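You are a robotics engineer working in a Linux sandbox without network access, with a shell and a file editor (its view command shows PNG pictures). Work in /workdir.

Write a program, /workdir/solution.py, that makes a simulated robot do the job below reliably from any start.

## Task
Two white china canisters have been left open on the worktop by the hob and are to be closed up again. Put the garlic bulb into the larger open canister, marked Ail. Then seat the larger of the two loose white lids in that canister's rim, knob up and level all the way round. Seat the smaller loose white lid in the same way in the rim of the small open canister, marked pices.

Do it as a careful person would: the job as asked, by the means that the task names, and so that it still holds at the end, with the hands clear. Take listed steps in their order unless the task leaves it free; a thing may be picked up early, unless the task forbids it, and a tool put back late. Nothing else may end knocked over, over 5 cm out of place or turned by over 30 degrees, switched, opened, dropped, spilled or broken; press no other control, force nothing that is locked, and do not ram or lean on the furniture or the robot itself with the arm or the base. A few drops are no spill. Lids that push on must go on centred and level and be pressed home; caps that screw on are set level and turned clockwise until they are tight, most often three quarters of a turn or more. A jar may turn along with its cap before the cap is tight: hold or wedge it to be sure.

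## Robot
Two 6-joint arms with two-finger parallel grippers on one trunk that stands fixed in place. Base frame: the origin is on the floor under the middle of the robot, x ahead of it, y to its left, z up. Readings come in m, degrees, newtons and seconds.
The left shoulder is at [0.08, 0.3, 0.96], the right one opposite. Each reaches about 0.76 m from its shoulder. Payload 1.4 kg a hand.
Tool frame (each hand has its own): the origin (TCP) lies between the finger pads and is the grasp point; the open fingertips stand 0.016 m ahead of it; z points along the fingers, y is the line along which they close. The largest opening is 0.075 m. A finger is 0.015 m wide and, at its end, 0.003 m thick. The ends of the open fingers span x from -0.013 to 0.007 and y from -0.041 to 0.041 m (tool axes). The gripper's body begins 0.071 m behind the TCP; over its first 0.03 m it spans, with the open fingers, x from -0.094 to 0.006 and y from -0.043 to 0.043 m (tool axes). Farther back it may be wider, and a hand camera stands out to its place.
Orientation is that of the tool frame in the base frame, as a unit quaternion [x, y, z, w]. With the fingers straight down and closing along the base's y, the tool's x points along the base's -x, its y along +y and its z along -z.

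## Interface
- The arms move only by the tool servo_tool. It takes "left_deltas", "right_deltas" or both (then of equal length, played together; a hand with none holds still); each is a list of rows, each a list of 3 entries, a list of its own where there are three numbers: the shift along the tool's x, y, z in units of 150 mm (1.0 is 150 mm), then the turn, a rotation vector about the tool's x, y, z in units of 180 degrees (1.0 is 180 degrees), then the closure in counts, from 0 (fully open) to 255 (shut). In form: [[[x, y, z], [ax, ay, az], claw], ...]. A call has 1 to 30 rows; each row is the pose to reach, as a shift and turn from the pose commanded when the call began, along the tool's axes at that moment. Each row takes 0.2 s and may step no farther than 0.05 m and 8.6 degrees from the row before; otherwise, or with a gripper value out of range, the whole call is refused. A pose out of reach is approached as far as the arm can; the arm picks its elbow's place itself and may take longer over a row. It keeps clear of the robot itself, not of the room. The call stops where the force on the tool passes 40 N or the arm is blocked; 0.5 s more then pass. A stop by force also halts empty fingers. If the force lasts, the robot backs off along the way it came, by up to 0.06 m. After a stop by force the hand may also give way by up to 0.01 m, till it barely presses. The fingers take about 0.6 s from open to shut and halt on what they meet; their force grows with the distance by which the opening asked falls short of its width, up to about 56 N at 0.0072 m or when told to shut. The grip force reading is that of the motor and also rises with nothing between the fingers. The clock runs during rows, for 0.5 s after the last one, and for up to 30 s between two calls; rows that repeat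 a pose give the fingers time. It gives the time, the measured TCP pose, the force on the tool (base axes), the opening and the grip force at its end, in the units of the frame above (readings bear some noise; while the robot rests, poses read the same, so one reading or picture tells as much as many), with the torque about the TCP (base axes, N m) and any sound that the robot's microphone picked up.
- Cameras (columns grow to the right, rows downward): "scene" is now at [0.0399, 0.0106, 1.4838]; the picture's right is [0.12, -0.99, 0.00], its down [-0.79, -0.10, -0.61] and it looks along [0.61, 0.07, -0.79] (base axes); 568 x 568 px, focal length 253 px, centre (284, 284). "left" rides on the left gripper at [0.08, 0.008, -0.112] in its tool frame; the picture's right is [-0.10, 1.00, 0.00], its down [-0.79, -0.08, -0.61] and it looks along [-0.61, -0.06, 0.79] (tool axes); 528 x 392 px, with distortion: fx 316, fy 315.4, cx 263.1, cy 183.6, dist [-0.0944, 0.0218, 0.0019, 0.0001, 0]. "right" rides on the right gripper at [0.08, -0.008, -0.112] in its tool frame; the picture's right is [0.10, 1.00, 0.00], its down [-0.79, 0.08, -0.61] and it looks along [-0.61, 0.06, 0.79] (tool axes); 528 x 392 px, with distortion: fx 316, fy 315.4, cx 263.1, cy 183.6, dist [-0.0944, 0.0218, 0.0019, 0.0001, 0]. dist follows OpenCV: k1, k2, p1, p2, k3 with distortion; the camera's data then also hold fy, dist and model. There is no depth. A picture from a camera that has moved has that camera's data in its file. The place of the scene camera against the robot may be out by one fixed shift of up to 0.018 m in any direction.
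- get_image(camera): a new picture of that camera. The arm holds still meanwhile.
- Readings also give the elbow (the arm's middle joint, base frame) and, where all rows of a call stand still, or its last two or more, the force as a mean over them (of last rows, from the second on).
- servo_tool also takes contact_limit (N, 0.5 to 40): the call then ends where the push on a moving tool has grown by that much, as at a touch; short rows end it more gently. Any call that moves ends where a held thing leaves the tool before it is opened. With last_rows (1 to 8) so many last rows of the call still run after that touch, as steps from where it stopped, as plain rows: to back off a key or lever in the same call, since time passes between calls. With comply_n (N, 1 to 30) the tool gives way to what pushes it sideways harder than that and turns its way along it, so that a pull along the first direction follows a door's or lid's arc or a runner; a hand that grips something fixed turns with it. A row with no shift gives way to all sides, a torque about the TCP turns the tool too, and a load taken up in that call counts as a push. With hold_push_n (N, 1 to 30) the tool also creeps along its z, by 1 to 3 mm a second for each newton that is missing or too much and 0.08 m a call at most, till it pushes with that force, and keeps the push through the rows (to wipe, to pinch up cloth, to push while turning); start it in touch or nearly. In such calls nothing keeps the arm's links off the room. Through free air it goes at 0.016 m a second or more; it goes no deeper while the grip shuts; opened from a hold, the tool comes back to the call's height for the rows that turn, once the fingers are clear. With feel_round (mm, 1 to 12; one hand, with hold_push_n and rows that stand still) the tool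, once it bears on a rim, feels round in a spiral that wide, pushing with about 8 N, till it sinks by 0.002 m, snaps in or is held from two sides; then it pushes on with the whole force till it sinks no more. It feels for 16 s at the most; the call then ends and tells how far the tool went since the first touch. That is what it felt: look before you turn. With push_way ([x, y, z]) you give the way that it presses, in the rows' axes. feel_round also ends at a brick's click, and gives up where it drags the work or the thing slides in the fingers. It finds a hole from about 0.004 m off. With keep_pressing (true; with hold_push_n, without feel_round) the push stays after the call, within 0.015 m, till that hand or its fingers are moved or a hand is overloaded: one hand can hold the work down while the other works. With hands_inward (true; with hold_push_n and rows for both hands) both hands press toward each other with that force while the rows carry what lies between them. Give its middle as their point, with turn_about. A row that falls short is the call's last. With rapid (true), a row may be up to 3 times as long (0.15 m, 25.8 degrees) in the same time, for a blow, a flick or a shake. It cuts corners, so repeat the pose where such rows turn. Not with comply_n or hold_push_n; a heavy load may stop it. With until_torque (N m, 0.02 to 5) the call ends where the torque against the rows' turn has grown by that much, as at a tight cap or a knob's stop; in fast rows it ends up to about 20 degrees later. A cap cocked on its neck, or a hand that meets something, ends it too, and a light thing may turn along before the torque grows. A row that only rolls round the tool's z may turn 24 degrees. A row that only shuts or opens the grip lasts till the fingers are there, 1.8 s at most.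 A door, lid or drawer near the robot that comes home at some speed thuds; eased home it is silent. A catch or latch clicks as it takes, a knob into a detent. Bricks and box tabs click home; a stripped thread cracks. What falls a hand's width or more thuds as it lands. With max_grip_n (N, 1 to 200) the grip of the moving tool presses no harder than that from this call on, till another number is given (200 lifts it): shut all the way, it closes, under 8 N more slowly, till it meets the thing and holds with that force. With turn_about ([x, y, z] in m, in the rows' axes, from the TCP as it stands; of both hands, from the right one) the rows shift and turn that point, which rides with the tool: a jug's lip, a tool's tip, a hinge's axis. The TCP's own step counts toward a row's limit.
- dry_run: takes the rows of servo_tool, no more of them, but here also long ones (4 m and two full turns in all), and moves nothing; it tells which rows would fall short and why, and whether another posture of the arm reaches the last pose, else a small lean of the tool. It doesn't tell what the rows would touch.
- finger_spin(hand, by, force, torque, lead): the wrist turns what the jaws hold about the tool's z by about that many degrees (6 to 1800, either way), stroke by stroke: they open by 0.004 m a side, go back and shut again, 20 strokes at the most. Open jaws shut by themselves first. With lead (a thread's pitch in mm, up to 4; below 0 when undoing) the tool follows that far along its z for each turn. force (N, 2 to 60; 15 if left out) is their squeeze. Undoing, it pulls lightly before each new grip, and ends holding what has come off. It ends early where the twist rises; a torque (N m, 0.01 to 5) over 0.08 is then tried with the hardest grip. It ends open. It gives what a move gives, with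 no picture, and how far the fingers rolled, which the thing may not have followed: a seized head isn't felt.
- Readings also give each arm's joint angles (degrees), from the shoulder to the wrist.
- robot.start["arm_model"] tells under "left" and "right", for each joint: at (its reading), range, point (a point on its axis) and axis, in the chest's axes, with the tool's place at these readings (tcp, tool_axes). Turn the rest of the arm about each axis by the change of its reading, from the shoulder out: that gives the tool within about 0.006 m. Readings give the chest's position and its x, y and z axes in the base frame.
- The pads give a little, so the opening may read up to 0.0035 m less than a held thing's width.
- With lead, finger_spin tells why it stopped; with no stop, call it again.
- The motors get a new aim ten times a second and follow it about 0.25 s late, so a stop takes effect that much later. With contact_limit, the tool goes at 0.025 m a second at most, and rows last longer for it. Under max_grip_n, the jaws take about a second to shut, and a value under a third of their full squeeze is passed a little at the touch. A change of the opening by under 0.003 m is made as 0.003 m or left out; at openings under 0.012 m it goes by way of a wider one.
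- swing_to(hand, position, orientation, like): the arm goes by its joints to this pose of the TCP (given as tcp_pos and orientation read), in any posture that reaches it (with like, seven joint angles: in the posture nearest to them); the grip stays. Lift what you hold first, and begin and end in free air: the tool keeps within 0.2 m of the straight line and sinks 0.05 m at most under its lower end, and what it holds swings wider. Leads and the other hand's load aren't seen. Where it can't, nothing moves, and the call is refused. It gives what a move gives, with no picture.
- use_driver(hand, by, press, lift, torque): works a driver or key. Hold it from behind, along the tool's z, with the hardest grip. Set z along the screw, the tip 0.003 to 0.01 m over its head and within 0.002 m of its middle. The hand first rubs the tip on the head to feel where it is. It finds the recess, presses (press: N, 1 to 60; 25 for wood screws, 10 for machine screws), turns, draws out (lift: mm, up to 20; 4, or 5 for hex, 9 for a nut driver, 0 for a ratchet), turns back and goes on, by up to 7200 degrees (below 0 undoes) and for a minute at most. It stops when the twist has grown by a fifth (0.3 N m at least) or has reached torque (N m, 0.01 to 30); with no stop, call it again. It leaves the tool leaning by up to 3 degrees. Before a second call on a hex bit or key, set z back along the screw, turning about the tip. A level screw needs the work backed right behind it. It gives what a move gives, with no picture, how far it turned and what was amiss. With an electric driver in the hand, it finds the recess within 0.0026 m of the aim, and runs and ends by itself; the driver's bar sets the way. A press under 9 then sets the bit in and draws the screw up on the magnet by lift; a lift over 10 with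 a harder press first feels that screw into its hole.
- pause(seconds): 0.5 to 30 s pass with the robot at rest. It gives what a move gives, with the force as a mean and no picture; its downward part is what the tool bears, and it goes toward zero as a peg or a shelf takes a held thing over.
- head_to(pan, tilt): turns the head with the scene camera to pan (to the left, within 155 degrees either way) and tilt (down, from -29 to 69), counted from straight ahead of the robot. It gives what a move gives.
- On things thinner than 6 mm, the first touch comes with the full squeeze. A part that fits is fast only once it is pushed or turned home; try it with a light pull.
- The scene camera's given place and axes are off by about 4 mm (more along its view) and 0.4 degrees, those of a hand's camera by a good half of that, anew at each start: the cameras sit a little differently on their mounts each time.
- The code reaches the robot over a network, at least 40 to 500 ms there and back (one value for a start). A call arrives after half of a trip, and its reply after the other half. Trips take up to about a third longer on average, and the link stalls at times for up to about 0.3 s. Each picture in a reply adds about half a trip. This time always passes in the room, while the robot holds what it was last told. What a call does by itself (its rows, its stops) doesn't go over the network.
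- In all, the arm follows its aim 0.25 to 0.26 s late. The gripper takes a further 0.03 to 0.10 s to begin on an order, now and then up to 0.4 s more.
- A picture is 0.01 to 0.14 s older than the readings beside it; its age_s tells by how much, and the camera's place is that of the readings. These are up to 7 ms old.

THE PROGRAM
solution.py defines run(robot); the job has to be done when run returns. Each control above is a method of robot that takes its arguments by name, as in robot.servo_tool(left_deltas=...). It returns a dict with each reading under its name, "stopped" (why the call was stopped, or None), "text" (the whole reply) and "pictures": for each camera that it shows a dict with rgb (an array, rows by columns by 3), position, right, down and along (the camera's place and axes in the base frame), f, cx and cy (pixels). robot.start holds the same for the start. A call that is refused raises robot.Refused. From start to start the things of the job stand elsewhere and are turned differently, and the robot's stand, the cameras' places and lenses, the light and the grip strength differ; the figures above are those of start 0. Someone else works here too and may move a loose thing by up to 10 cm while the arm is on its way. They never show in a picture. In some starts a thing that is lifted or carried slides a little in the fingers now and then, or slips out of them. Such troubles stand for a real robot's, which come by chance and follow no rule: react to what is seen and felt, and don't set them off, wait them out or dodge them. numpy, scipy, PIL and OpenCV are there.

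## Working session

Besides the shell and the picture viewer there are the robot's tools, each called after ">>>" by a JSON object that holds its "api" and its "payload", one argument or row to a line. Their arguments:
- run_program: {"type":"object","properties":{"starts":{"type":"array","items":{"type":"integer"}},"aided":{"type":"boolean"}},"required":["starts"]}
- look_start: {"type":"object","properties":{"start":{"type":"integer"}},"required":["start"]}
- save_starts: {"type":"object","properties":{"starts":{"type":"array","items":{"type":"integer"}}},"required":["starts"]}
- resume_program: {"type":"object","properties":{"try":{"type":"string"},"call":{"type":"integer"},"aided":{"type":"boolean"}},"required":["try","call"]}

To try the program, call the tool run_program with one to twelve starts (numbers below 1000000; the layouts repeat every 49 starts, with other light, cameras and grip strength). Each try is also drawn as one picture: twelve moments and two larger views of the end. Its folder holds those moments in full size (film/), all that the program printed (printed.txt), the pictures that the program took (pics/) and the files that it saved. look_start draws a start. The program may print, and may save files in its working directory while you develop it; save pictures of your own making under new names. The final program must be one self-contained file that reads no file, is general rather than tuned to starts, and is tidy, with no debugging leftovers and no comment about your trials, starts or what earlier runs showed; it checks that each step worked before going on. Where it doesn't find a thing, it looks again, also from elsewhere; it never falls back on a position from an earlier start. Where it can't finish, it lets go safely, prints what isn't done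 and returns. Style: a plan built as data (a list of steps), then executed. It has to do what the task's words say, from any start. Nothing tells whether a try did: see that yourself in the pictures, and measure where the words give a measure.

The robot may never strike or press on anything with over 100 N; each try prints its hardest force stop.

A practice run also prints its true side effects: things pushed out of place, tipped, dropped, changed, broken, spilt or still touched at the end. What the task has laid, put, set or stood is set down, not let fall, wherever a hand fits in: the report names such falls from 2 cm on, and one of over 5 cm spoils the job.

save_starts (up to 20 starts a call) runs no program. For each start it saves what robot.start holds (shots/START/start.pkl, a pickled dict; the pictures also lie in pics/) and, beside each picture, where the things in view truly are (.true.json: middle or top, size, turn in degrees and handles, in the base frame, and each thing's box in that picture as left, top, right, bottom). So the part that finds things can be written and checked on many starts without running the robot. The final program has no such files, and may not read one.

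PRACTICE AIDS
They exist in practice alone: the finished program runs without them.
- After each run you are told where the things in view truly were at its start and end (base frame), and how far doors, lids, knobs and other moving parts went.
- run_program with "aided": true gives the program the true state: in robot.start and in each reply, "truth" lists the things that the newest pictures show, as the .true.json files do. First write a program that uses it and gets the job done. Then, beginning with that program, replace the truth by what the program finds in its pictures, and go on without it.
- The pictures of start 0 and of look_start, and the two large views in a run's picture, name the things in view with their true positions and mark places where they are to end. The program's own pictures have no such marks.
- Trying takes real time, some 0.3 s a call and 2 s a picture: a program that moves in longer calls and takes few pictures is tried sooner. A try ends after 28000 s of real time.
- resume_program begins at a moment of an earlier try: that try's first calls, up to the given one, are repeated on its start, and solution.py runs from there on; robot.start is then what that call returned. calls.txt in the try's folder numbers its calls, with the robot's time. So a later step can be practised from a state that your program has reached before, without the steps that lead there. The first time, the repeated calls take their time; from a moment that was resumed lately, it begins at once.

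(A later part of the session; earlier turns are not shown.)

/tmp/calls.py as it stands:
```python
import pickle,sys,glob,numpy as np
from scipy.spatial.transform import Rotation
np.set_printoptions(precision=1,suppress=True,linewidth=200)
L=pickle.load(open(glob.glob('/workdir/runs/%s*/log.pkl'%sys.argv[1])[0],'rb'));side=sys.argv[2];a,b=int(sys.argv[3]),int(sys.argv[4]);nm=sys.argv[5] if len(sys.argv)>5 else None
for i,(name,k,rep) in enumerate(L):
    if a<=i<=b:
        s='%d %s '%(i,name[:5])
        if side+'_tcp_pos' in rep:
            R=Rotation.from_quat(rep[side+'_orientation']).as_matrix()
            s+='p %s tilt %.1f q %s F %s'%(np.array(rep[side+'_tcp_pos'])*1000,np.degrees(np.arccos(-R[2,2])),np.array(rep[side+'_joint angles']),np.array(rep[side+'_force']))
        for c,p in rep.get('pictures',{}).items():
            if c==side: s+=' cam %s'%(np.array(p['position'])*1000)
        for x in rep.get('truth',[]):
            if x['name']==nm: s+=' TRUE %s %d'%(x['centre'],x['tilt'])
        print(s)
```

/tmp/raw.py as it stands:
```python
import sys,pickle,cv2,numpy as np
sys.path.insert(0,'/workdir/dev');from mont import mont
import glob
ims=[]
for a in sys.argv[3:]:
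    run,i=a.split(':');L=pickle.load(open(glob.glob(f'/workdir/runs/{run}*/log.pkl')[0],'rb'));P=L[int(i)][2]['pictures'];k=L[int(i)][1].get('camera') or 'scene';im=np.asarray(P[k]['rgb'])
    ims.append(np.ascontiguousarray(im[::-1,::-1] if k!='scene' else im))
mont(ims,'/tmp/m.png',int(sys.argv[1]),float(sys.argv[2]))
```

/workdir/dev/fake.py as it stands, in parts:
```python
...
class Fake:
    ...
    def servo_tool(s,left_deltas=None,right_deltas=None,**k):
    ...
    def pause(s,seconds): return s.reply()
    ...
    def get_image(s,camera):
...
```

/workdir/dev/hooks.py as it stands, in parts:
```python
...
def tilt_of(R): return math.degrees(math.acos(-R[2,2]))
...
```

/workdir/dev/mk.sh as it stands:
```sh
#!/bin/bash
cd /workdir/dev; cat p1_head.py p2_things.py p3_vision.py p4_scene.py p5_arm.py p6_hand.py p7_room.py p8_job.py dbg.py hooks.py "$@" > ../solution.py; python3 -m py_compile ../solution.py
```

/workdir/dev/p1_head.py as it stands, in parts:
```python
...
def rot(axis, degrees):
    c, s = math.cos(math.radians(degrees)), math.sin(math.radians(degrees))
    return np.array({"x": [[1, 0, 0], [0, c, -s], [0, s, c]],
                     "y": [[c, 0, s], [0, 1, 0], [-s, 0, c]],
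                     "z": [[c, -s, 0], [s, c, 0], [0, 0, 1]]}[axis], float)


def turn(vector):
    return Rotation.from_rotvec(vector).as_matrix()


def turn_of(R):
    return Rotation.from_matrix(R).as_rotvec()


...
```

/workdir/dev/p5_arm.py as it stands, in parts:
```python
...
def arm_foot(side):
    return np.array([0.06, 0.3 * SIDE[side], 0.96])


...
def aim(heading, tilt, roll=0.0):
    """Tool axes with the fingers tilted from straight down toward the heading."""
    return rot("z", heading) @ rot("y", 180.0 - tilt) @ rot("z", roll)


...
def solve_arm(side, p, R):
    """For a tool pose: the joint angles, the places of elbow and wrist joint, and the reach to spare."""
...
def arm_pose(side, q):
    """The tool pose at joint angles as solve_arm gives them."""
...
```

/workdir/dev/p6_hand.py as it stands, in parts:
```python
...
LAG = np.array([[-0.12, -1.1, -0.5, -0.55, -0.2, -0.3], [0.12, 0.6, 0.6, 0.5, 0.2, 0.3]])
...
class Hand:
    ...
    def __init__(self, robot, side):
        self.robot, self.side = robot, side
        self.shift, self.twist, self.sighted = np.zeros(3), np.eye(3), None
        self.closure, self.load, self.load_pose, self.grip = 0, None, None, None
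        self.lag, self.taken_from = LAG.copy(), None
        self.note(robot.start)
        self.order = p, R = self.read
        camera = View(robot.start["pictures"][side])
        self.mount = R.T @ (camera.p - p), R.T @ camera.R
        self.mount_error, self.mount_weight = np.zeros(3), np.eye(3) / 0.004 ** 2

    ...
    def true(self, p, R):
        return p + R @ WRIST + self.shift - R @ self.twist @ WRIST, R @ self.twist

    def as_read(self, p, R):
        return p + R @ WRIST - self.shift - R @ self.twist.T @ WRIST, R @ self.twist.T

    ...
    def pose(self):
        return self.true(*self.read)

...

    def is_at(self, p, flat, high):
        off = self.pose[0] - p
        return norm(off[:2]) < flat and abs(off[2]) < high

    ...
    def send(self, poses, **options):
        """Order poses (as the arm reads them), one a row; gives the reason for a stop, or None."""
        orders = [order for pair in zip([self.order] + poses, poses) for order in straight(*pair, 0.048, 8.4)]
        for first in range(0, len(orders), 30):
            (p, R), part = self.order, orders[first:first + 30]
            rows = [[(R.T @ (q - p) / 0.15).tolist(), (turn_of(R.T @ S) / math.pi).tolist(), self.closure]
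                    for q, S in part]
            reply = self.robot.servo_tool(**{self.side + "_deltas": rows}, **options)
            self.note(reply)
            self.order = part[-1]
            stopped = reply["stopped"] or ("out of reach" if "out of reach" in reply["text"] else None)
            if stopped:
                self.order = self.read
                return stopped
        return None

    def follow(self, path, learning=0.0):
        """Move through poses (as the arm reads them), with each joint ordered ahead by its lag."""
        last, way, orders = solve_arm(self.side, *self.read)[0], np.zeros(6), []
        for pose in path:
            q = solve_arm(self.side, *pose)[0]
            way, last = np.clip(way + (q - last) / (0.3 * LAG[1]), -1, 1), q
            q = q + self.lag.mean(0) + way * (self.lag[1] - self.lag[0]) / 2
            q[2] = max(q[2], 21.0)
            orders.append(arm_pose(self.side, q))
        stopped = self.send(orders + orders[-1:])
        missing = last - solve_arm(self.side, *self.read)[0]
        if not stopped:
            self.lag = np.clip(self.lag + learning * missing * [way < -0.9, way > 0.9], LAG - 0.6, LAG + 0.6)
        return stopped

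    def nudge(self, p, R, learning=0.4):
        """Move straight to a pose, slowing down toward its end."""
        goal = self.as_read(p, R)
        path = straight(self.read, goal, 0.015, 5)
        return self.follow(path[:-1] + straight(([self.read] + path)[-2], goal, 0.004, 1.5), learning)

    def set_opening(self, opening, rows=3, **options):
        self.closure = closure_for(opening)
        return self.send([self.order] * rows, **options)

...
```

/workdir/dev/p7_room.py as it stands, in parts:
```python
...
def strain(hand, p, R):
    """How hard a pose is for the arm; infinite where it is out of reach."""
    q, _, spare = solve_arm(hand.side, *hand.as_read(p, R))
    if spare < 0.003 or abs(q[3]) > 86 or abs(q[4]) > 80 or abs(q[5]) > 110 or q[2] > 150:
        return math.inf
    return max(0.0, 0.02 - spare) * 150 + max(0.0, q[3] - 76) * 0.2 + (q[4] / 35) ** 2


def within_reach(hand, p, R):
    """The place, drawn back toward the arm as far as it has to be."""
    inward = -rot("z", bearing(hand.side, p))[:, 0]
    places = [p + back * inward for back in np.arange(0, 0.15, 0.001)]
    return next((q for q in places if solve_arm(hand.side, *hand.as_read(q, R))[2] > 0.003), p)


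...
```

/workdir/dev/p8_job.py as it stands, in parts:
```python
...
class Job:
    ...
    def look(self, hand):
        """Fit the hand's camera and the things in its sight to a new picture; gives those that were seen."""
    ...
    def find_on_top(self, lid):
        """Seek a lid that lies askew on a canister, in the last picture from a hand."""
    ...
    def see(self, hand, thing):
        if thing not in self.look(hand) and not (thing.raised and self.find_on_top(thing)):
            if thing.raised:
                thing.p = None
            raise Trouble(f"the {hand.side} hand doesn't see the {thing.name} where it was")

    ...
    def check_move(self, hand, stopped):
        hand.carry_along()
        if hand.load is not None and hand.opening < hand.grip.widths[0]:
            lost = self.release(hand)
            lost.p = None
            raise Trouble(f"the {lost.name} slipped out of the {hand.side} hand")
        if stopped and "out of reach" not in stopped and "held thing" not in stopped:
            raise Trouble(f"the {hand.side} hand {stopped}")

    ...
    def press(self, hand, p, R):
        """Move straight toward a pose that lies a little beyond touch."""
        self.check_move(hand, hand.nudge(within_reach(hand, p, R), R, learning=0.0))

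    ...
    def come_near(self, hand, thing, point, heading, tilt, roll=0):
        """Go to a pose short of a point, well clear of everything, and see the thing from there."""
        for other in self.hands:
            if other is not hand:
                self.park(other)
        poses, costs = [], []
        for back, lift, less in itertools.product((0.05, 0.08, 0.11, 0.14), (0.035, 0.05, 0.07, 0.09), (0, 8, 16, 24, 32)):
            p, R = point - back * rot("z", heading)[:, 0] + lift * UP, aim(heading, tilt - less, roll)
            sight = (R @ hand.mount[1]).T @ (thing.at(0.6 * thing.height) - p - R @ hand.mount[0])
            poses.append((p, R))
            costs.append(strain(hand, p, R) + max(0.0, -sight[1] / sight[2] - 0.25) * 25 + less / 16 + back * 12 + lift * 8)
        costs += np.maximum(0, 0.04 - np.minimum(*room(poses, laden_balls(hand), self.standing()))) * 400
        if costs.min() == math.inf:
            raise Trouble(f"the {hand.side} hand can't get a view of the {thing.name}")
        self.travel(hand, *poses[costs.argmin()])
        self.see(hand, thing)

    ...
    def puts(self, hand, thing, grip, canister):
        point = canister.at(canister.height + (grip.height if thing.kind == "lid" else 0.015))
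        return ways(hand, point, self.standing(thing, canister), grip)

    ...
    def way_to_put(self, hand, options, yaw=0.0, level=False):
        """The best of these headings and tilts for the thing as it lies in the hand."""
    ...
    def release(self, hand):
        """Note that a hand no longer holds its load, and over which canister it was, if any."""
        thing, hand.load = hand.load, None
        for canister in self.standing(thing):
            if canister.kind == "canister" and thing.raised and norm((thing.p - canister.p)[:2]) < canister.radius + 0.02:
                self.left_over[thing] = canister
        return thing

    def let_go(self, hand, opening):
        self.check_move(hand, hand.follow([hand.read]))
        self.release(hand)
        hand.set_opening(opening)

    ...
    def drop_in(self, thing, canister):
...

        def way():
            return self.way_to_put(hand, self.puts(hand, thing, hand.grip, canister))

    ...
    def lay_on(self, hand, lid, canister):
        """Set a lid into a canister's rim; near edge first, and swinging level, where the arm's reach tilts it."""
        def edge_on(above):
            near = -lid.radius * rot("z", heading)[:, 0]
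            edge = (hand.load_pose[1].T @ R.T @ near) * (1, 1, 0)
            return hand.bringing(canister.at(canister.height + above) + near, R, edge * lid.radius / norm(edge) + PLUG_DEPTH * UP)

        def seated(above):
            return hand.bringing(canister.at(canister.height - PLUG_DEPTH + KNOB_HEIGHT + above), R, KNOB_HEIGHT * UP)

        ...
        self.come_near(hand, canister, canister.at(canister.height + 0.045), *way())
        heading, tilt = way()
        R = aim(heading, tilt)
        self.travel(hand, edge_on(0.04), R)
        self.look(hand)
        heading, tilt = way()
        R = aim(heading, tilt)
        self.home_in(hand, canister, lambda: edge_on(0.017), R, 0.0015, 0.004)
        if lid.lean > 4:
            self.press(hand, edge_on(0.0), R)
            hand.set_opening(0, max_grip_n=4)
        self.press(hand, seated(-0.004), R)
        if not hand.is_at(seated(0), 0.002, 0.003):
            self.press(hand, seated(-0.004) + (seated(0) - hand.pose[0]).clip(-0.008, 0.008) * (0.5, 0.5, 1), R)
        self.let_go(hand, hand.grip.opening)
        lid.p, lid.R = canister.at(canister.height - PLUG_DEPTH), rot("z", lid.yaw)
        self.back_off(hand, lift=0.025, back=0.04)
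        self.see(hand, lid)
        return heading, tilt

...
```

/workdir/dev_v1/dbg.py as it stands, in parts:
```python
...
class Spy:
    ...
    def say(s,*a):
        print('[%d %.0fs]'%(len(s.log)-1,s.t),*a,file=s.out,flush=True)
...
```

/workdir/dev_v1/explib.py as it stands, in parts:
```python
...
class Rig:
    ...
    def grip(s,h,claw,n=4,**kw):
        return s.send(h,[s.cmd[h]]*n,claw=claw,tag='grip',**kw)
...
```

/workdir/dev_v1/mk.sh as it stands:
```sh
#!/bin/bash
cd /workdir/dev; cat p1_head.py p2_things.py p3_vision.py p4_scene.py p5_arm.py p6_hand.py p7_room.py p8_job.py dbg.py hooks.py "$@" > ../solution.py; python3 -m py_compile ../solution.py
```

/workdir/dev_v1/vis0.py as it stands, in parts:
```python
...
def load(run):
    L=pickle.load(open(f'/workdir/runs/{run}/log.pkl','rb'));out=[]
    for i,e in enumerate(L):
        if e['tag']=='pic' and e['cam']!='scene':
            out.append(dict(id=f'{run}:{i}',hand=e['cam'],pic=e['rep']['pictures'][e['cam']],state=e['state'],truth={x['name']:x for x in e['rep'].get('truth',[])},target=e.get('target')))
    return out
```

```bash
cd /workdir/dev; python3 - <<'E'
import pickle
L=pickle.load(open('/workdir/runs/018_start24/log.pkl','rb'))
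for i in (14,16,18): print(L[i][2]['text'][:1500]);print(L[i][2].get('pictures',{}).keys());print()
E
python3 /tmp/raw.py 3 1 018_start24:15 018_start24:17 018_start24:20
```

```text
time: 40.8
left_tcp_pos: [0.5891, -0.0074, 1.0937]
left_orientation: [0.222, 0.843, -0.129, 0.472]
left_force: [-9.5, 5.3, -6.3]
left_torque: [-0.02, -0.1, 0.04]
left_opening: 0.0552
left_grip_force: 15.3
left_joint angles: [30.1, 42.9, 0.0, 36.7, 41.8, 90.1, 0.6]
left_elbow: [0.233, 0.2, 1.1529]
right_tcp_pos: [0.3282, -0.3497, 1.1011]
right_orientation: [0.09, 0.948, -0.029, 0.303]
right_force: [1.9, 0.6, 1.3]
right_torque: [-0.07, 0.05, 0.02]
right_opening: 0.075
right_grip_force: 0.0
right_joint angles: [-10.4, -17.0, 0.0, 94.9, 66.8, 90.3, 0.4]
right_elbow: [0.004, -0.29, 1.212]
left joints allow a turn about the tool's z of: [120.0, -120.0]
chest position: [0.0002, -0.0001, 0.9601]
chest axes: [[1.0, 0.0, 0.0], [0.0, 1.0, 0.0], [0.0, 0.0, 1.0]]
head pan, tilt: [11.8, 43.6]
dict_keys([])

time: 47.8
left_tcp_pos: [0.6974, -0.0772, 1.1479]
left_orientation: [0.169, 0.617, -0.201, 0.742]
left_force: [-13.9, 8.5, -1.0]
left_torque: [-0.01, 0.04, -0.04]
left_opening: 0.0552
left_grip_force: 15.3
left_joint angles: [30.7, 61.2, 0.0, 28.7, -10.3, 90.3, -0.2]
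left_elbow: [0.2759, 0.1721, 1.087]
right_tcp_pos: [0.3282, -0.3497, 1.1011]
right_orientation: [0.09, 0.948, -0.029, 0.303]
right_force: [2.2, 1.0, 1.2]
right_torque: [-0.02, 0.0, -0.04]
right_opening: 0.075
right_grip_force: 0.2
right_joint angles: [-10.4, -17.0, 0.0, 94.9, 66.8, 90.2, 0.4]
right_elbow: [0.004, -0.29, 1.212]
left joints allow a turn about the tool's z of: [110.0, -110.0]
chest position: [0.0001, -0.0001, 0.9601]
chest axes: [[1.0, 0.0, 0.0001], [0.0, 1.0, 0.0], [-0.0001, 0.0, 1.0]]
head pan, tilt: [11.8, 43.6]
dict_keys([])

time: 51.4
left_tcp_pos: [0.7066, -0.0816, 1.0634]
left_orientation: [0.177, 0.659, -0.192, 0.705]
left_force: [7.6, -4.7, 0.8]
left_torque: [-0.02, -0.09, 0.01]
left_opening: 0.0552
left_grip_force: 15.5
left_joint angles: [30.6, 63.5, 0.0, 37.3, -14.6, 90.3, 0.1]
left_elbow: [0.2808, 0.17, 1.0778]
right_tcp_pos: [0.3282, -0.3497, 1.1011]
right_orientation: [0.09, 0.948, -0.029, 0.303]
right_force: [1.2, -0.1, 1.2]
right_torque: [-0.02, 0.05, 0.0]
right_opening: 0.075
right_grip_force: 0.1
right_joint angles: [-10.4, -17.0, 0.0, 94.9, 66.8, 90.2, 0.4]
right_elbow: [0.004, -0.29, 1.212]
left joints allow a turn about the tool's z of: [110.0, -110.0]
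chest position: [0.0002, -0.0001, 0.9601]
chest axes: [[1.0, 0.0, 0.0], [0.0, 1.0, 0.0], [0.0, 0.0, 1.0]]
head pan, tilt: [11.8, 43.6]
dict_keys([])
```

View /tmp/m.png

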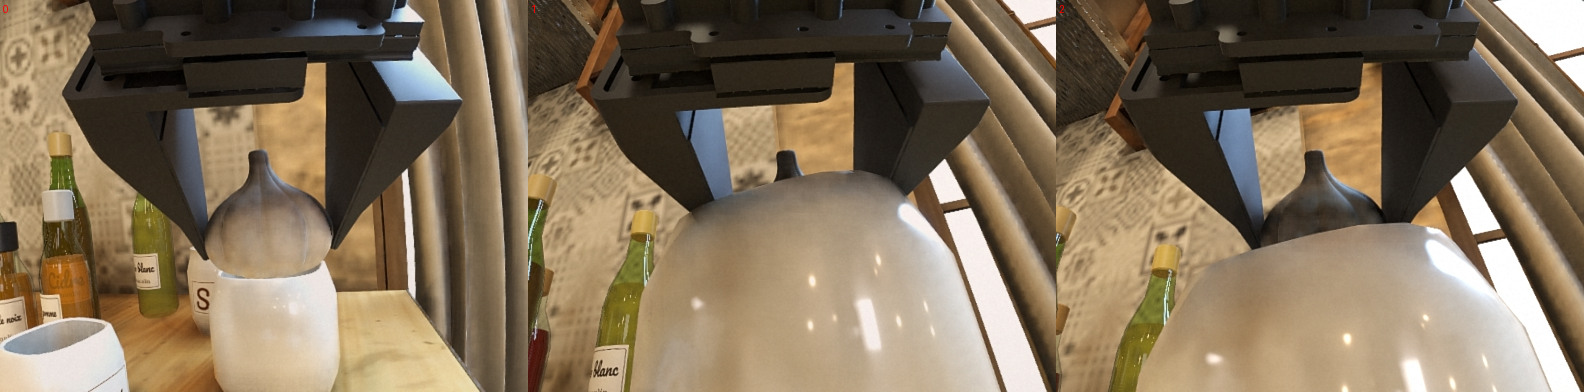

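```bash
cd /workdir/dev; python3 - <<'E'
import pickle,numpy as np
L=pickle.load(open('/workdir/runs/018_start24/log.pkl','rb'))
for j in L[0][2]['arm_model']['left']['joints'] if 'joints' in L[0][2]['arm_model']['left'] else [L[0][2]['arm_model']['left']]: print(j)
E
python3 /tmp/calls.py 018_start24 left 103 116 "spice canister lid"| cut -c1-150; echo; python3 /tmp/calls.py 018_start24 left 146 156 "spice canister lid"| cut -c1-150; echo;  python3 /tmp/calls.py 018_start24 left 203 218 "spice canister lid" | cut -c1-150
```

```text
{'at': [-0.29, 26.56, 0.0, 93.37, 59.72, 89.63, -0.33], 'range': [[-148.0, 173.0], [-88.0, 118.0], [0.0, 0.0], [2.0, 175.0], [-88.0, 88.0], [2.0, 178.0], [-118.0, 118.0]], 'point': [[0.06, 0.3, -0.0409], [0.08, 0.3001, 0.0], [0.08, 0.3001, 0.0], [0.198, 0.3007, 0.2361], [0.4403, 0.3019, 0.1659], [0.4803, 0.3021, 0.0922], [0.441, 0.3017, 0.0566]], 'axis': [[0.0, 0.0, -1.0], [-0.005, 1.0, 0.0], [0.0, 0.0, 0.0], [-0.005, 1.0, 0.0], [-0.005, 1.0, 0.0], [1.0, 0.005, 0.0062], [-0.0062, 0.0065, 1.0]], 'slides': [False, False, False, False, False, False, False], 'tcp': [0.3978, 0.3009, -0.0746], 'tool_axes': [[-1.0, 0.0007, -0.0062], [0.0008, 1.0, -0.0065], [0.0062, -0.0065, -1.0]]}
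103 servo p [547.2 168.1 955.5] tilt 62.3 q [  8.5  16.5   0.  111.5  -7.2  64.7 -18.2] F [-2.2  0.3 -0.1] TRUE [0.556, 0.17, 0.919] 0
104 servo p [541.5 170.2 993.3] tilt 61.9 q [  8.3  12.7   0.  106.9   1.8  64.7 -18.3] F [ 0.5  0.6 -3.1] TRUE [0.55, 0.171, 0.955] 1
105 get_i  cam [441.  262.7 976.1] TRUE [0.55, 0.171, 0.955] 1
106 servo p [ 591.4  128.9 1073.5] tilt 47.0 q [19.8 38.5  0.  41.2 53.8 97.1  2.4] F [-7.5  2.9 -7.1] TRUE [0.591, 0.139, 1.037] 17
107 get_i  cam [ 461.2  165.5 1096.1] TRUE [0.593, 0.138, 1.044] 15
108 servo p [ 721.7   90.4 1092.2] tilt 75.2 q [18.9 54.8  0.  29.6 20.5 96.   1.9] F [-13.    3.9  -4.1] TRUE [0.723, 0.096, 1.023] 8
109 get_i  cam [ 596.2  126.3 1039.2] TRUE [0.722, 0.096, 1.031] 9
110 servo p [ 730.3   89.6 1061.6] tilt 76.8 q [18.7 52.9  0.  41.7  8.7 96.   1.6] F [16.2 -6.2  3.3] TRUE [0.746, 0.09, 1.066] 19
111 servo p [ 730.2   90.9 1090.9] tilt 80.4 q [18.6 51.3  0.  41.2  7.3 95.8  1.8] F [ 2.7 -0.5 -1.5] TRUE [0.744, 0.091, 1.043] 16
112 servo p [ 729.1   92.  1073.9] tilt 78.0 q [18.6 51.5  0.  42.6  8.  96.   1.9] F [ 3.7 -1.5 -0.2] TRUE [0.742, 0.093, 1.028] 14
113 get_i  cam [ 606.8  126.  1018.9] TRUE [0.742, 0.093, 1.028] 14
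114 servo p [ 720.    94.8 1070.8] tilt 77.5 q [18.5 47.9  0.  49.3  5.3 95.5  1.9] F [10.  -3.9  2.3] TRUE [0.734, 0.095, 1.024] 13
115 servo p [ 721.7   94.2 1075.9] tilt 78.7 q [18.5 48.   0.  49.   4.4 95.5  1.9] F [-9.6  2.  -2.5] TRUE [0.737, 0.094, 1.032] 14
116 get_i  cam [ 600.7  128.4 1019.4] TRUE [0.737, 0.094, 1.032] 14

146 servo p [ 703.2   98.  1088.6] tilt 70.2 q [17.5 51.1  0.  32.8 25.8 90.1 -0.2] F [12.4 -4.2  4.6] TRUE [0.711, 0.104, 1.062] 7
147 servo p [ 333.4  338.9 1124.1] tilt 42.7 q [ -9.1 -20.9   0.   95.3  62.9  88.7   1.2] F [ 1.9 -0.4  1.4] TRUE [0.335, 0.335, 1.095] 22
148 get_i  TRUE [0.335, 0.335, 1.095] 22
149 servo p [ 599.6  126.2 1104. ] tilt 59.7 q [18.1 26.7  0.  61.7 31.9 91.2  1.1] F [-12.1   3.4  -5.6] TRUE [0.61, 0.131, 1.068] 6
150 get_i  cam [ 470.2  172.1 1091.2] TRUE [0.61, 0.131, 1.068] 6
151 servo p [ 721.1   92.6 1086. ] tilt 75.7 q [17.2 51.6  0.  37.5 15.3 88.8 -0.5] F [-8.1  1.9 -4.9] TRUE [0.729, 0.094, 1.012] 6
152 get_i  cam [ 600.9  140.9 1034.2] TRUE [0.73, 0.094, 1.02] 7
153 servo p [ 723.2   95.1 1087.7] tilt 78.4 q [16.7 49.3  0.  43.5  8.8 88.3  0.3] F [14.4 -4.4  3.6] TRUE [0.739, 0.094, 1.048] 13
154 servo p [ 721.4   96.4 1084.7] tilt 77.6 q [16.5 48.9  0.  44.5  9.1 87.7  0.3] F [-3.  -0.3 -1. ] TRUE [0.736, 0.096, 1.042] 12
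155 servo p [ 722.3   98.6 1089.7] tilt 78.1 q [16.4 48.8  0.  43.9  9.2 88.   0. ] F [ 3.7 -1.5  1. ] TRUE [0.737, 0.098, 1.047] 13
156 get_i  cam [ 604.8  145.1 1034. ] TRUE [0.737, 0.098, 1.047] 13

203 servo p [ 738.5   88.7 1049.8] tilt 75.0 q [17.4 57.8  0.  33.7 13.5 90.3  0.1] F [-3.1  1.3  0.4] TRUE [0.745, 0.093, 1.004] 15
204 servo p [ 721.8   94.  1088.8] tilt 74.5 q [17.4 54.4  0.  30.6 20.4 90.3  0. ] F [12.3 -3.8  2.6] TRUE [0.728, 0.099, 1.04] 14
205 get_i  cam [ 600.5  139.4 1041.3] TRUE [0.728, 0.099, 1.04] 14
206 servo p [ 601.9  129.1 1107.9] tilt 59.1 q [17.3 28.   0.  58.3 34.5 89.5  0.2] F [ 7.  -2.5  2.8] TRUE [0.619, 0.13, 1.115] 5
207 get_i  cam [ 474.2  177.9 1098. ] TRUE [0.618, 0.13, 1.108] 5
208 servo p [ 576.8  136.5 1153.8] tilt 60.6 q [17.4 23.9  0.  54.3 41.2 89.5  0.2] F [ 6.6 -1.6  3.1] TRUE [0.586, 0.14, 1.115] 1
209 servo p [ 334.2  341.9 1127.8] tilt 43.4 q [ -9.2 -20.9   0.   94.6  62.9  89.4   1.2] F [ 1.4 -1.   2.2] TRUE [0.335, 0.337, 1.098] 16
210 get_i  TRUE [0.335, 0.337, 1.098] 16
211 servo p [ 608.   129.4 1109.6] tilt 60.5 q [17.3 28.3  0.  58.4 32.8 90.2  0.2] F [-5.7  2.7 -4.3] TRUE [0.617, 0.135, 1.072] 0
212 get_i  cam [ 479.   176.8 1095. ] TRUE [0.618, 0.135, 1.072] 0
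213 servo p [ 708.9   97.4 1111.4] tilt 74.8 q [18.8 50.9  0.  31.9 22.5 96.7  2.3] F [-14.3   6.8  -4.7] TRUE [0.715, 0.105, 1.008] 8
214 get_i  cam [ 586.   130.  1062.7] TRUE [0.714, 0.105, 1.008] 8
215 servo p [ 720.2   93.4 1058.4] tilt 74.3 q [17.5 50.1  0.  45.3 10.3 90.8  0.5] F [13.7 -4.8  3.6] TRUE [0.734, 0.094, 1.019] 15
216 servo p [ 715.3   94.  1072.2] tilt 75.1 q [17.7 48.3  0.  46.  10.6 90.9  0.1] F [-1.4  0.8 -2.5] TRUE [0.73, 0.095, 1.028] 15
217 servo p [ 716.8   93.3 1077.2] tilt 75.5 q [17.7 48.9  0.  44.4 11.2 90.9  0.2] F [-10.7   3.5  -3.2] TRUE [0.731, 0.095, 1.035] 15
218 get_i  cam [ 595.9  137.7 1027.9] TRUE [0.731, 0.095, 1.035] 15
```

```bash
cd /workdir/dev; cat > x3.py <<'E'
def _run(robot):
    for k in range(14):
        r=robot.get_image(camera='left')
        x=[x for x in r['truth'] if x['name']=='spice canister lid'][0]
        print(r.get('time'),x['centre'],x['tilt'],np.array(r['pictures']['left']['position'])*1000)
    r=robot.pause(seconds=3);print(r['left_joint angles'],r['left_force'])
    r=robot.get_image(camera='left');print([x for x in r['truth'] if x['name']=='spice canister lid'][0]['centre'])
E
./mk.sh x3.py
```

```text
(no output)
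```

>>> {"api": "resume_program", "payload": {
  "try": "018_start24",
  "call": 213,
  "aided": true
}}

```text
start 24: the program ran to its end; ended at 426 s after 16 calls; force stops 2, the hardest at 40 N; side effects: spice canister lid is still touched; picture: runs/019_start24/film.png
truly, at the start (base frame, m): garlic bulb middle [0.71, 0.288, 0.926], turned -54.0 degrees; garlic canister middle [0.72, -0.076, 0.955], turned 41.0 degrees; garlic canister lid middle [0.495, 0.034, 0.918], turned -166.0 degrees; spice canister lid middle [0.555, 0.169, 0.918], turned 11.0 degrees; spice canister middle [0.738, 0.095, 0.944], turned -53.0 degrees; dishwasher program dial middle [0.53, -0.102, 0.777], turned to 0.0 degrees (shut 0.0, open 240.0); dishwasher power button middle [0.494, -0.053, 0.771], slid to -0.0 (shut 0.0, open 0.002); dishwasher start button middle [0.734, -0.294, 0.771], slid to -0.0 (shut 0.0, open 0.002)
truly, at the end (base frame, m): garlic canister middle [0.72, -0.077, 0.955], turned 41.0 degrees; garlic canister lid middle [0.726, -0.075, 1.022], turned 126.0 degrees; spice canister lid middle [0.716, 0.104, 1.059], turned 45.0 degrees; spice canister middle [0.738, 0.096, 0.944], turned -52.0 degrees; bottle of apple juice middle [0.885, 0.091, 1.0], turned -164.0 degrees; bottle of walnut oil middle [0.93, 0.152, 0.985], turned -110.0 degrees; salt canister lid middle [0.887, -0.103, 1.022], turned -135.0 degrees; salt canister middle [0.887, -0.103, 0.955], turned -135.0 degrees; bottle of cider middle [1.005, 0.086, 1.045], turned -109.0 degrees; bottle of plum brandy middle [0.991, 0.197, 1.01], turned -116.0 degrees; bottle of white wine middle [1.01, -0.036, 1.035], turned -154.0 degrees; bottle of vinegar middle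 [1.036, 0.258, 0.99], turned -138.0 degrees; dishwasher program dial middle [0.53, -0.102, 0.777], turned to 0.0 degrees (shut 0.0, open 240.0); bottle of vinegar middle [1.126, 0.08, 1.01], turned -121.0 degrees; bottle of walnut oil middle [1.121, 0.202, 1.025], turned -123.0 degrees
truly, parts that move: dishwasher program dial turns from 0 (shut) to 240 (open) degrees: 0 at the start, 0 to 0 on the way, 0 at the end; dishwasher power button slides from 0 (shut) to 2 (open) mm: -0 at the start, -0 to -0 on the way, -0 at the end; dishwasher start button slides from 0 (shut) to 2 (open) mm: -0 at the start, -0 to -0 on the way, -0 at the end
None [0.714, 0.105, 1.008] 8 [ 585.9  130.  1063. ]
None [0.713, 0.105, 1.015] 8 [ 582.9  131.1 1056.5]
None [0.715, 0.105, 1.033] 10 [ 583.   131.1 1056.8]
None [0.716, 0.104, 1.052] 13 [ 583.   131.1 1056.8]
None [0.716, 0.104, 1.059] 14 [ 583.3  130.8 1059.2]
None [0.716, 0.104, 1.059] 14 [ 583.3  130.8 1059.2]
None [0.716, 0.104, 1.059] 14 [ 583.3  130.8 1059.2]
None [0.716, 0.104, 1.059] 14 [ 583.3  130.8 1059.2]
None [0.716, 0.104, 1.059] 14 [ 583.3  130.7 1059.2]
None [0.716, 0.104, 1.059] 14 [ 583.3  130.7 1059.2]
None [0.716, 0.104, 1.059] 14 [ 583.3  130.7 1059.2]
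None [0.716, 0.104, 1.059] 14 [ 583.3  130.7 1059.2]
None [0.716, 0.104, 1.059] 14 [ 583.3  130.7 1059.2]
None [0.716, 0.104, 1.059] 14 [ 583.3  130.6 1059.2]
[18.9, 51.6, 0.0, 31.3, 23.3, 96.7, 2.3] [-9.8, 4.3, -4.8]
[0.716, 0.104, 1.059]
```

```bash
cd /workdir/dev; cat > x3.py <<'E'
def _run(robot):
    side='left'
    def rd(r): return np.array(r[side+'_tcp_pos']),Rotation.from_quat(r[side+'_orientation']).as_matrix()
    def lid(r):
        x=[x for x in r['truth'] if x['name']=='spice canister lid'][0];return np.array(x['centre']),x['tilt']
    r=robot.pause(seconds=1);order=[rd(r)]
    def go(p,R,n):
        P,Q=order[0];path=[(P+(p-P)*k/n,Q@turn(turn_of(Q.T@R)*k/n)) for k in range(1,n+1)]
        r=robot.servo_tool(**{side+'_deltas':[[(Q.T@(q-P)/.15).tolist(),(turn_of(Q.T@S)/math.pi).tolist(),255] for q,S in path]})
        order[0]=(p,R) if not r['stopped'] else rd(r)
        r2=robot.pause(seconds=2)
        out='n%d s_ord %.0f '%(n,solve_arm(side,p,R)[2]*1000)
        for x in (r,r2):
            a,b=rd(x);c,t=lid(x);d=(c-a)*1000
            out+='| s %.0f q %s dz_ord %.0f true-read r %.0f z %.0f tilt %d/%.0f F %.0f'%(solve_arm(side,a,b)[2]*1000,np.array(x[side+'_joint angles'])[[1,3,4]],(a-p)[2]*1000,d@u,d[2],t,tilt_of(b),np.array(x[side+'_force'])@u)
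        G.say(out,(r['stopped'] or '')[:40],'OOR' if 'out of reach' in r['text'] else '')
    b=-17;u=rot('z',b)[:,0];R=aim(b,75)
    def at(s):
        lo,hi=.4,.8
        for _ in range(30):
            m=(lo+hi)/2;p=np.r_[arm_foot(side)[:2]+m*u[:2],1.14]
            if solve_arm(side,p,R)[2]>s/1000: lo=m
            else: hi=m
        return p
    go(at(80),R,12)
    for s in (60,45,35,28,22,17,13,10,7,4,7,10,13,17,22,28,35,45,60): go(at(s),R,3)
    for s,n in ((20,4),(60,4),(10,4),(60,4),(10,12),(60,12),(10,30),(60,30),(100,4),(40,4),(100,4)): go(at(s),R,n)
E
./mk.sh x3.py
```

```text
(no output)
```

>>> {"api": "resume_program", "payload": {
  "try": "018_start24",
  "call": 211,
  "aided": true
}}

```text
start 24: the program ran to its end; ended at 562 s after 63 calls; force stops 3, the hardest at 40 N; side effects: spice canister lid is still touched; picture: runs/020_start24/film.png
truly, at the start (base frame, m): garlic bulb middle [0.71, 0.288, 0.926], turned -54.0 degrees; garlic canister middle [0.72, -0.076, 0.955], turned 41.0 degrees; garlic canister lid middle [0.495, 0.034, 0.918], turned -166.0 degrees; spice canister lid middle [0.555, 0.169, 0.918], turned 11.0 degrees; spice canister middle [0.738, 0.095, 0.944], turned -53.0 degrees; dishwasher program dial middle [0.53, -0.102, 0.777], turned to 0.0 degrees (shut 0.0, open 240.0); dishwasher power button middle [0.494, -0.053, 0.771], slid to -0.0 (shut 0.0, open 0.002); dishwasher start button middle [0.734, -0.294, 0.771], slid to -0.0 (shut 0.0, open 0.002)
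truly, at the end (base frame, m): garlic canister middle [0.72, -0.077, 0.955], turned 41.0 degrees; garlic canister lid middle [0.726, -0.075, 1.022], turned 126.0 degrees; spice canister lid middle [0.596, 0.142, 1.106], turned 41.0 degrees; spice canister middle [0.738, 0.096, 0.944], turned -52.0 degrees; bottle of apple juice middle [0.885, 0.091, 1.0], turned -164.0 degrees; bottle of walnut oil middle [0.93, 0.152, 0.985], turned -110.0 degrees; salt canister lid middle [0.887, -0.103, 1.022], turned -135.0 degrees; salt canister middle [0.887, -0.103, 0.955], turned -135.0 degrees; dishwasher program dial middle [0.53, -0.102, 0.777], turned to 0.0 degrees (shut 0.0, open 240.0); bottle of plum brandy middle [0.991, 0.197, 1.01], turned -116.0 degrees; bottle of cider middle [1.005, 0.086, 1.045], turned -109.0 degrees
truly, parts that move: dishwasher program dial turns from 0 (shut) to 240 (open) degrees: 0 at the start, 0 to 0 on the way, 0 at the end; dishwasher power button slides from 0 (shut) to 2 (open) mm: -0 at the start, -0 to -0 on the way, -0 at the end; dishwasher start button slides from 0 (shut) to 2 (open) mm: -0 at the start, -0 to -0 on the way, -0 at the end
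```

```bash
cd /workdir/runs; cat 020*/dbg.txt | sed -E 's/ +/ /g'
```

```text
[3 420s] n12 s_ord 80 | s 77 q [19.6 77.1 9.8] dz_ord -11 true-read r 16 z -41 tilt 13/74 F 10| s 77 q [19.6 77.1 9.8] dz_ord -12 true-read r 16 z -41 tilt 13/73 F 6 
[5 424s] n3 s_ord 60 | s 59 q [24.5 69.2 11.3] dz_ord -0 true-read r 16 z -41 tilt 15/75 F -9| s 59 q [24.5 69.1 11.3] dz_ord -0 true-read r 17 z -41 tilt 15/75 F -6 
[7 429s] n3 s_ord 45 | s 43 q [29.9 60.9 14.1] dz_ord 2 true-read r 16 z -40 tilt 15/75 F -13| s 43 q [29.9 60.8 14.1] dz_ord 2 true-read r 16 z -41 tilt 15/75 F -7 
[9 433s] n3 s_ord 35 | s 32 q [33.9 54.4 16.5] dz_ord 2 true-read r 16 z -41 tilt 15/75 F -13| s 32 q [33.9 54.3 16.5] dz_ord 3 true-read r 16 z -41 tilt 15/75 F -7 
[11 437s] n3 s_ord 28 | s 26 q [36.4 50.7 17.8] dz_ord 1 true-read r 15 z -41 tilt 15/75 F -15| s 26 q [36.4 50.5 17.9] dz_ord 2 true-read r 15 z -42 tilt 15/75 F -8 
[13 441s] n3 s_ord 22 | s 19 q [39.6 45.1 20.1] dz_ord 2 true-read r 14 z -42 tilt 15/75 F -15| s 19 q [39.6 45. 20.1] dz_ord 2 true-read r 15 z -42 tilt 15/75 F -8 
[15 446s] n3 s_ord 17 | s 14 q [42. 40.8 22. ] dz_ord 3 true-read r 14 z -43 tilt 15/75 F -16| s 14 q [42.2 40.3 22.1] dz_ord 3 true-read r 13 z -43 tilt 15/75 F -8 
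[17 450s] n3 s_ord 13 | s 10 q [44.1 37.1 23.5] dz_ord 3 true-read r 11 z -44 tilt 15/75 F -12| s 11 q [44.1 37.1 23.5] dz_ord 3 true-read r 11 z -44 tilt 15/75 F -11 
[19 454s] n3 s_ord 10 | s 8 q [46.5 33.2 25.2] dz_ord 0 true-read r 9 z -46 tilt 15/75 F -12| s 7 q [46.5 33. 25.3] dz_ord 1 true-read r 9 z -46 tilt 15/75 F -10 
[21 458s] n3 s_ord 7 | s 5 q [48.2 29.3 26.5] dz_ord 7 true-read r 6 z -61 tilt 14/76 F -13| s 5 q [48.2 29.3 27.1] dz_ord 4 true-read r 5 z -48 tilt 15/75 F -10 
[23 462s] n3 s_ord 4 | s 5 q [51.8 28.9 29.7] dz_ord -43 true-read r -1 z -55 tilt 9/70 F 10| s 4 q [52.1 28.7 29.8] dz_ord -45 true-read r 0 z -50 tilt 9/69 F 13 stopped in row 3 (left hand): the force 
[25 466s] n3 s_ord 7 | s 7 q [45.4 32.8 25.3] dz_ord 15 true-read r 10 z -35 tilt 18/76 F 2| s 7 q [45.3 33.2 25.2] dz_ord 13 true-read r 10 z -47 tilt 16/76 F 7 
[27 470s] n3 s_ord 10 | s 10 q [44.4 35.9 24.4] dz_ord 5 true-read r 12 z -46 tilt 15/75 F 9| s 10 q [44.4 35.9 24.4] dz_ord 5 true-read r 12 z -46 tilt 15/75 F 11 
[29 475s] n3 s_ord 13 | s 12 q [42.8 38.7 23. ] dz_ord 6 true-read r 13 z -46 tilt 15/75 F 16| s 13 q [42.7 38.9 23. ] dz_ord 6 true-read r 13 z -45 tilt 15/75 F 9 
[31 479s] n3 s_ord 17 | s 16 q [40.7 42.3 21.6] dz_ord 6 true-read r 14 z -45 tilt 15/75 F 9| s 16 q [40.7 42.3 21.6] dz_ord 6 true-read r 14 z -44 tilt 15/75 F 9 
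[33 483s] n3 s_ord 22 | s 21 q [37.9 47.1 19.5] dz_ord 7 true-read r 15 z -44 tilt 15/75 F 13| s 22 q [37.9 47.3 19.3] dz_ord 6 true-read r 15 z -44 tilt 15/76 F 9 
[35 487s] n3 s_ord 28 | s 28 q [35.1 52. 17.4] dz_ord 6 true-read r 16 z -44 tilt 15/75 F 10| s 28 q [35.1 52. 17.4] dz_ord 6 true-read r 16 z -44 tilt 15/76 F 8 
[37 491s] n3 s_ord 35 | s 35 q [32.5 56.3 15.7] dz_ord 6 true-read r 17 z -44 tilt 15/76 F 8| s 35 q [32.5 56.3 15.7] dz_ord 5 true-read r 17 z -43 tilt 15/76 F 8 
[39 496s] n3 s_ord 45 | s 46 q [28.4 62.5 13.4] dz_ord 6 true-read r 17 z -43 tilt 15/76 F 13| s 46 q [28.4 62.6 13.4] dz_ord 6 true-read r 16 z -43 tilt 15/76 F 6 
[41 500s] n3 s_ord 60 | s 60 q [23.6 69.6 11.1] dz_ord 6 true-read r 17 z -42 tilt 15/76 F 10| s 60 q [23.6 69.6 11.1] dz_ord 6 true-read r 17 z -42 tilt 15/76 F 6 
[43 504s] n4 s_ord 20 | s 23 q [37. 47.7 18.3] dz_ord 16 true-read r 16 z -44 tilt 17/77 F -14| s 22 q [37. 47.1 18.3] dz_ord 21 true-read r 17 z -42 tilt 17/78 F -8 
[45 508s] n4 s_ord 60 | s 59 q [23.3 68.9 11.3] dz_ord 14 true-read r 17 z -42 tilt 16/76 F 7| s 59 q [23.3 69. 11.2] dz_ord 13 true-read r 17 z -41 tilt 16/76 F 8 
[47 513s] n4 s_ord 10 | s 12 q [41. 38.5 21.5] dz_ord 33 true-read r 15 z -75 tilt 15/79 F -5| s 12 q [41.3 38.4 22.2] dz_ord 29 true-read r 15 z -43 tilt 18/78 F -13 
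[49 517s] n4 s_ord 60 | s 57 q [23.3 68.4 11.9] dz_ord 16 true-read r 21 z -8 tilt 20/76 F 8| s 58 q [23.3 68.8 11.6] dz_ord 14 true-read r 17 z -42 tilt 16/76 F 6 
[51 523s] n12 s_ord 10 | s 11 q [42.5 37.9 22.4] dz_ord 19 true-read r 13 z -57 tilt 15/77 F -15| s 10 q [42.5 36.9 22.9] dz_ord 25 true-read r 14 z -44 tilt 18/78 F -7 
[53 529s] n12 s_ord 60 | s 60 q [23.5 69.6 11. ] dz_ord 7 true-read r 17 z -42 tilt 16/76 F 7| s 60 q [23.5 69.6 11. ] dz_ord 7 true-read r 16 z -42 tilt 16/76 F 7 
[55 539s] n30 s_ord 10 | s 11 q [42.3 37.4 22.6] dz_ord 23 true-read r 14 z -43 tilt 18/78 F -16| s 11 q [42.4 37.2 22.7] dz_ord 24 true-read r 14 z -44 tilt 18/78 F -8 
[57 548s] n30 s_ord 60 | s 61 q [23.5 69.9 10.9] dz_ord 6 true-read r 17 z -42 tilt 16/76 F 6| s 61 q [23.5 69.9 10.9] dz_ord 6 true-read r 17 z -41 tilt 16/76 F 6 
[59 553s] n4 s_ord 100 | s 101 q [10.7 86.6 6.9] dz_ord 6 true-read r 17 z -41 tilt 16/76 F 6| s 101 q [10.7 86.7 6.8] dz_ord 6 true-read r 17 z -41 tilt 16/76 F 4 
[61 557s] n4 s_ord 40 | s 43 q [28.7 60.8 12.9] dz_ord 20 true-read r 17 z -41 tilt 18/78 F -11| s 43 q [28.7 60.7 12.9] dz_ord 20 true-read r 17 z -41 tilt 18/78 F -7 
[63 562s] n4 s_ord 100 | s 100 q [10.6 86.5 6.9] dz_ord 8 true-read r 17 z -42 tilt 16/76 F 7| s 101 q [10.6 86.6 6.9] dz_ord 7 true-read r 17 z -41 tilt 16/76 F 4 
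```

```bash
cd /workdir/dev; python3 - <<'E'
s=open('p6_hand.py').read()
a=s.index('    def follow(');b=s.index('    def nudge(')
s=s[:a]+'''    def paced(self, path):
        """Joint angles along a path, slowed where the elbow is nearly straight: there the tool trails the readings."""
        poses = [self.read] + path
        angles = [solve_arm(self.side, *pose)[0] for pose in poses]
        elbows = np.array([(q[2], solve_arm(self.side, *self.true(*pose))[0][2]) for q, pose in zip(angles, poses)])
        pace = np.interp(np.minimum(elbows[1:], elbows[:-1]).min(1), (35, 65, 85), (1.3, 5, 12))
        counts = (np.abs(np.diff(elbows, axis=0)).max(1) / pace).astype(int) + 1
        return [q for a, b, count in zip(angles, angles[1:], counts) for q in np.linspace(a, b, count + 1)[1:]]

    def follow(self, path, learning=0.0):
        """Move through poses (as the arm reads them), with each joint ordered ahead by its lag."""
        last, way, orders = solve_arm(self.side, *self.read)[0], np.zeros(6), []
        for q in self.paced(path):
            way, last = np.clip(way + (q - last) / (0.3 * LAG[1]), -1, 1), q
            ahead = q + self.lag.mean(0) + way * (self.lag[1] - self.lag[0]) / 2
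            ahead[2] = max(ahead[2], 21.0)
            orders.append(arm_pose(self.side, ahead))
        stopped = self.send(orders + orders[-1:])
        missing = last - solve_arm(self.side, *self.read)[0]
        if not stopped and not self.order_known and len(path) > 3:
            self.order, self.order_known = arm_pose(self.side, ahead - missing), True
        elif not stopped:
            self.lag = np.clip(self.lag + learning * missing * [way < -0.9, way > 0.9], LAG - 0.6, LAG + 0.6)
        return stopped

'''+s[b:]
s=s.replace('''                self.order = self.read
                return stopped''','''                self.order, self.order_known = self.read, False
                return stopped''')
s=s.replace('''        self.lag, self.taken_from = LAG.copy(), None
''','''        self.lag, self.order_known, self.taken_from = LAG.copy(), True, None
''')
s=s.replace('''    def is_at(self''','''    def spare(self, p, R):
        """The reach that is left at a pose, truly or as the arm reads it, whichever is less."""
        return min(solve_arm(self.side, *pose)[2] for pose in ((p, R), self.as_read(p, R)))

    def is_at(self''')
open('p6_hand.py','w').write(s)
s=open('p7_room.py').read()
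s=s.replace('''    q, _, spare = solve_arm(hand.side, *hand.as_read(p, R))
    if spare < 0.003 or''','''    q, spare = solve_arm(hand.side, *hand.as_read(p, R))[0], hand.spare(p, R)
    if spare < 0.004 or''')
s=s.replace("solve_arm(hand.side, *hand.as_read(q, R))[2] > 0.003), p)","hand.spare(q, R) > 0.0035), p)")
open('p7_room.py','w').write(s)
s=open('p8_job.py').read()
s=s.replace('''            costs.append(strain(hand, p, R) + max(0.0, -sight[1] / sight[2] - 0.25) * 25 + less / 16 + back * 12 + lift * 8)
''','''            costs.append(strain(hand, p, R) + max(0.0, 0.04 - hand.spare(p, R)) * 60 + less / 16 + back * 12 + lift * 8
                         + max(0.0, -sight[1] / sight[2] - 0.25) * 25)
''')
a=s.index('''        if lid.lean > 4:
            self.press(hand, edge_on(0.0), R)''');b=s.index('''        self.let_go(hand, hand.grip.opening)
        lid.p''')
s=s[:a]+'''        self.press(hand, edge_on(-0.003), R)
        if not hand.is_at(edge_on(0), 0.002, 0.003):
            self.press(hand, edge_on(-0.003) + (edge_on(0) - hand.pose[0]).clip(-0.008, 0.008) * (0.5, 0.5, 1), R)
'''+s[b:]
a=s.index('''        def seated(above):''');b=s.index('''        def way():
            return self.way_to_put(hand, self.puts(hand, lid''')
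s=s[:a]+s[b:]
s=s.replace('''near edge first, and swinging level, where the arm's reach tilts it."""''','''near edge first, where the arm's reach tilts it."""''')
s=s.replace('''        if thing not in self.look(hand) and not (thing.raised and self.find_on_top(thing)):
            if thing.raised:
                thing.p = None
            raise Trouble''','''        seen = thing in self.look(hand)
        if thing.raised and thing.match < 0.85:
            seen = self.find_on_top(thing)
        if not seen:
            if thing.raised:
                thing.p = None
            raise Trouble''')
s=s.replace('''        self.release(hand)
        hand.set_opening(opening)
''','''        self.release(hand)
        for width in np.linspace(hand.opening, opening, 4)[1:]:
            hand.set_opening(width, rows=1)
''')
open('p8_job.py','w').write(s)
E
grep -n "def let_go" -A8 p8_job.py; grep -n "start" p6_hand.py
```

```text
310:    def let_go(self, hand, opening):
311-        self.check_move(hand, hand.follow([hand.read]))
312-        self.release(hand)
313-        for width in np.linspace(hand.opening, opening, 4)[1:]:
314-            hand.set_opening(width, rows=1)
315-
316-    def set_down(self, hand, spot, yaw):
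317-        thing, grip = hand.load, hand.grip
318-        R = aim(*self.way_to_put(hand, self.takes(hand, thing, grip, spot + grip.height * UP), yaw, level=True), grip.roll)
31:        self.note(robot.start)
33:        camera = View(robot.start["pictures"][side])
```

```bash
cd /workdir/dev; python3 - <<'E'
s=open('p8_job.py').read()
s=s.replace('''        for width in np.linspace(hand.opening, opening, 4)[1:]:
            hand.set_opening(width, rows=1)
''','''        hand.set_opening(min(opening, hand.opening + 0.006), rows=2)
        hand.set_opening(opening, rows=2)
''')
open('p8_job.py','w').write(s)
E
./mk.sh; export OMP_NUM_THREADS=1; time python3 fake.py 24 8
```

```text
24 cpu 22 t 128 calls 83 g 11 L 0/0 l 0/0 {'top': -0.011, 'fall garlic': 0.097, 'fall large lid': 0.01} 
8 cpu 36 t 186 calls 110 g 2 L 0/0 l 0/-0 {'top': -0.01, 'fall garlic': 0.094, 'fall small lid': 0.01} put the garlic into the large canister: the left hand doesn't reach the garlic that way
real	0m36.870s
user	0m57.454s
sys	0m1.006s
```

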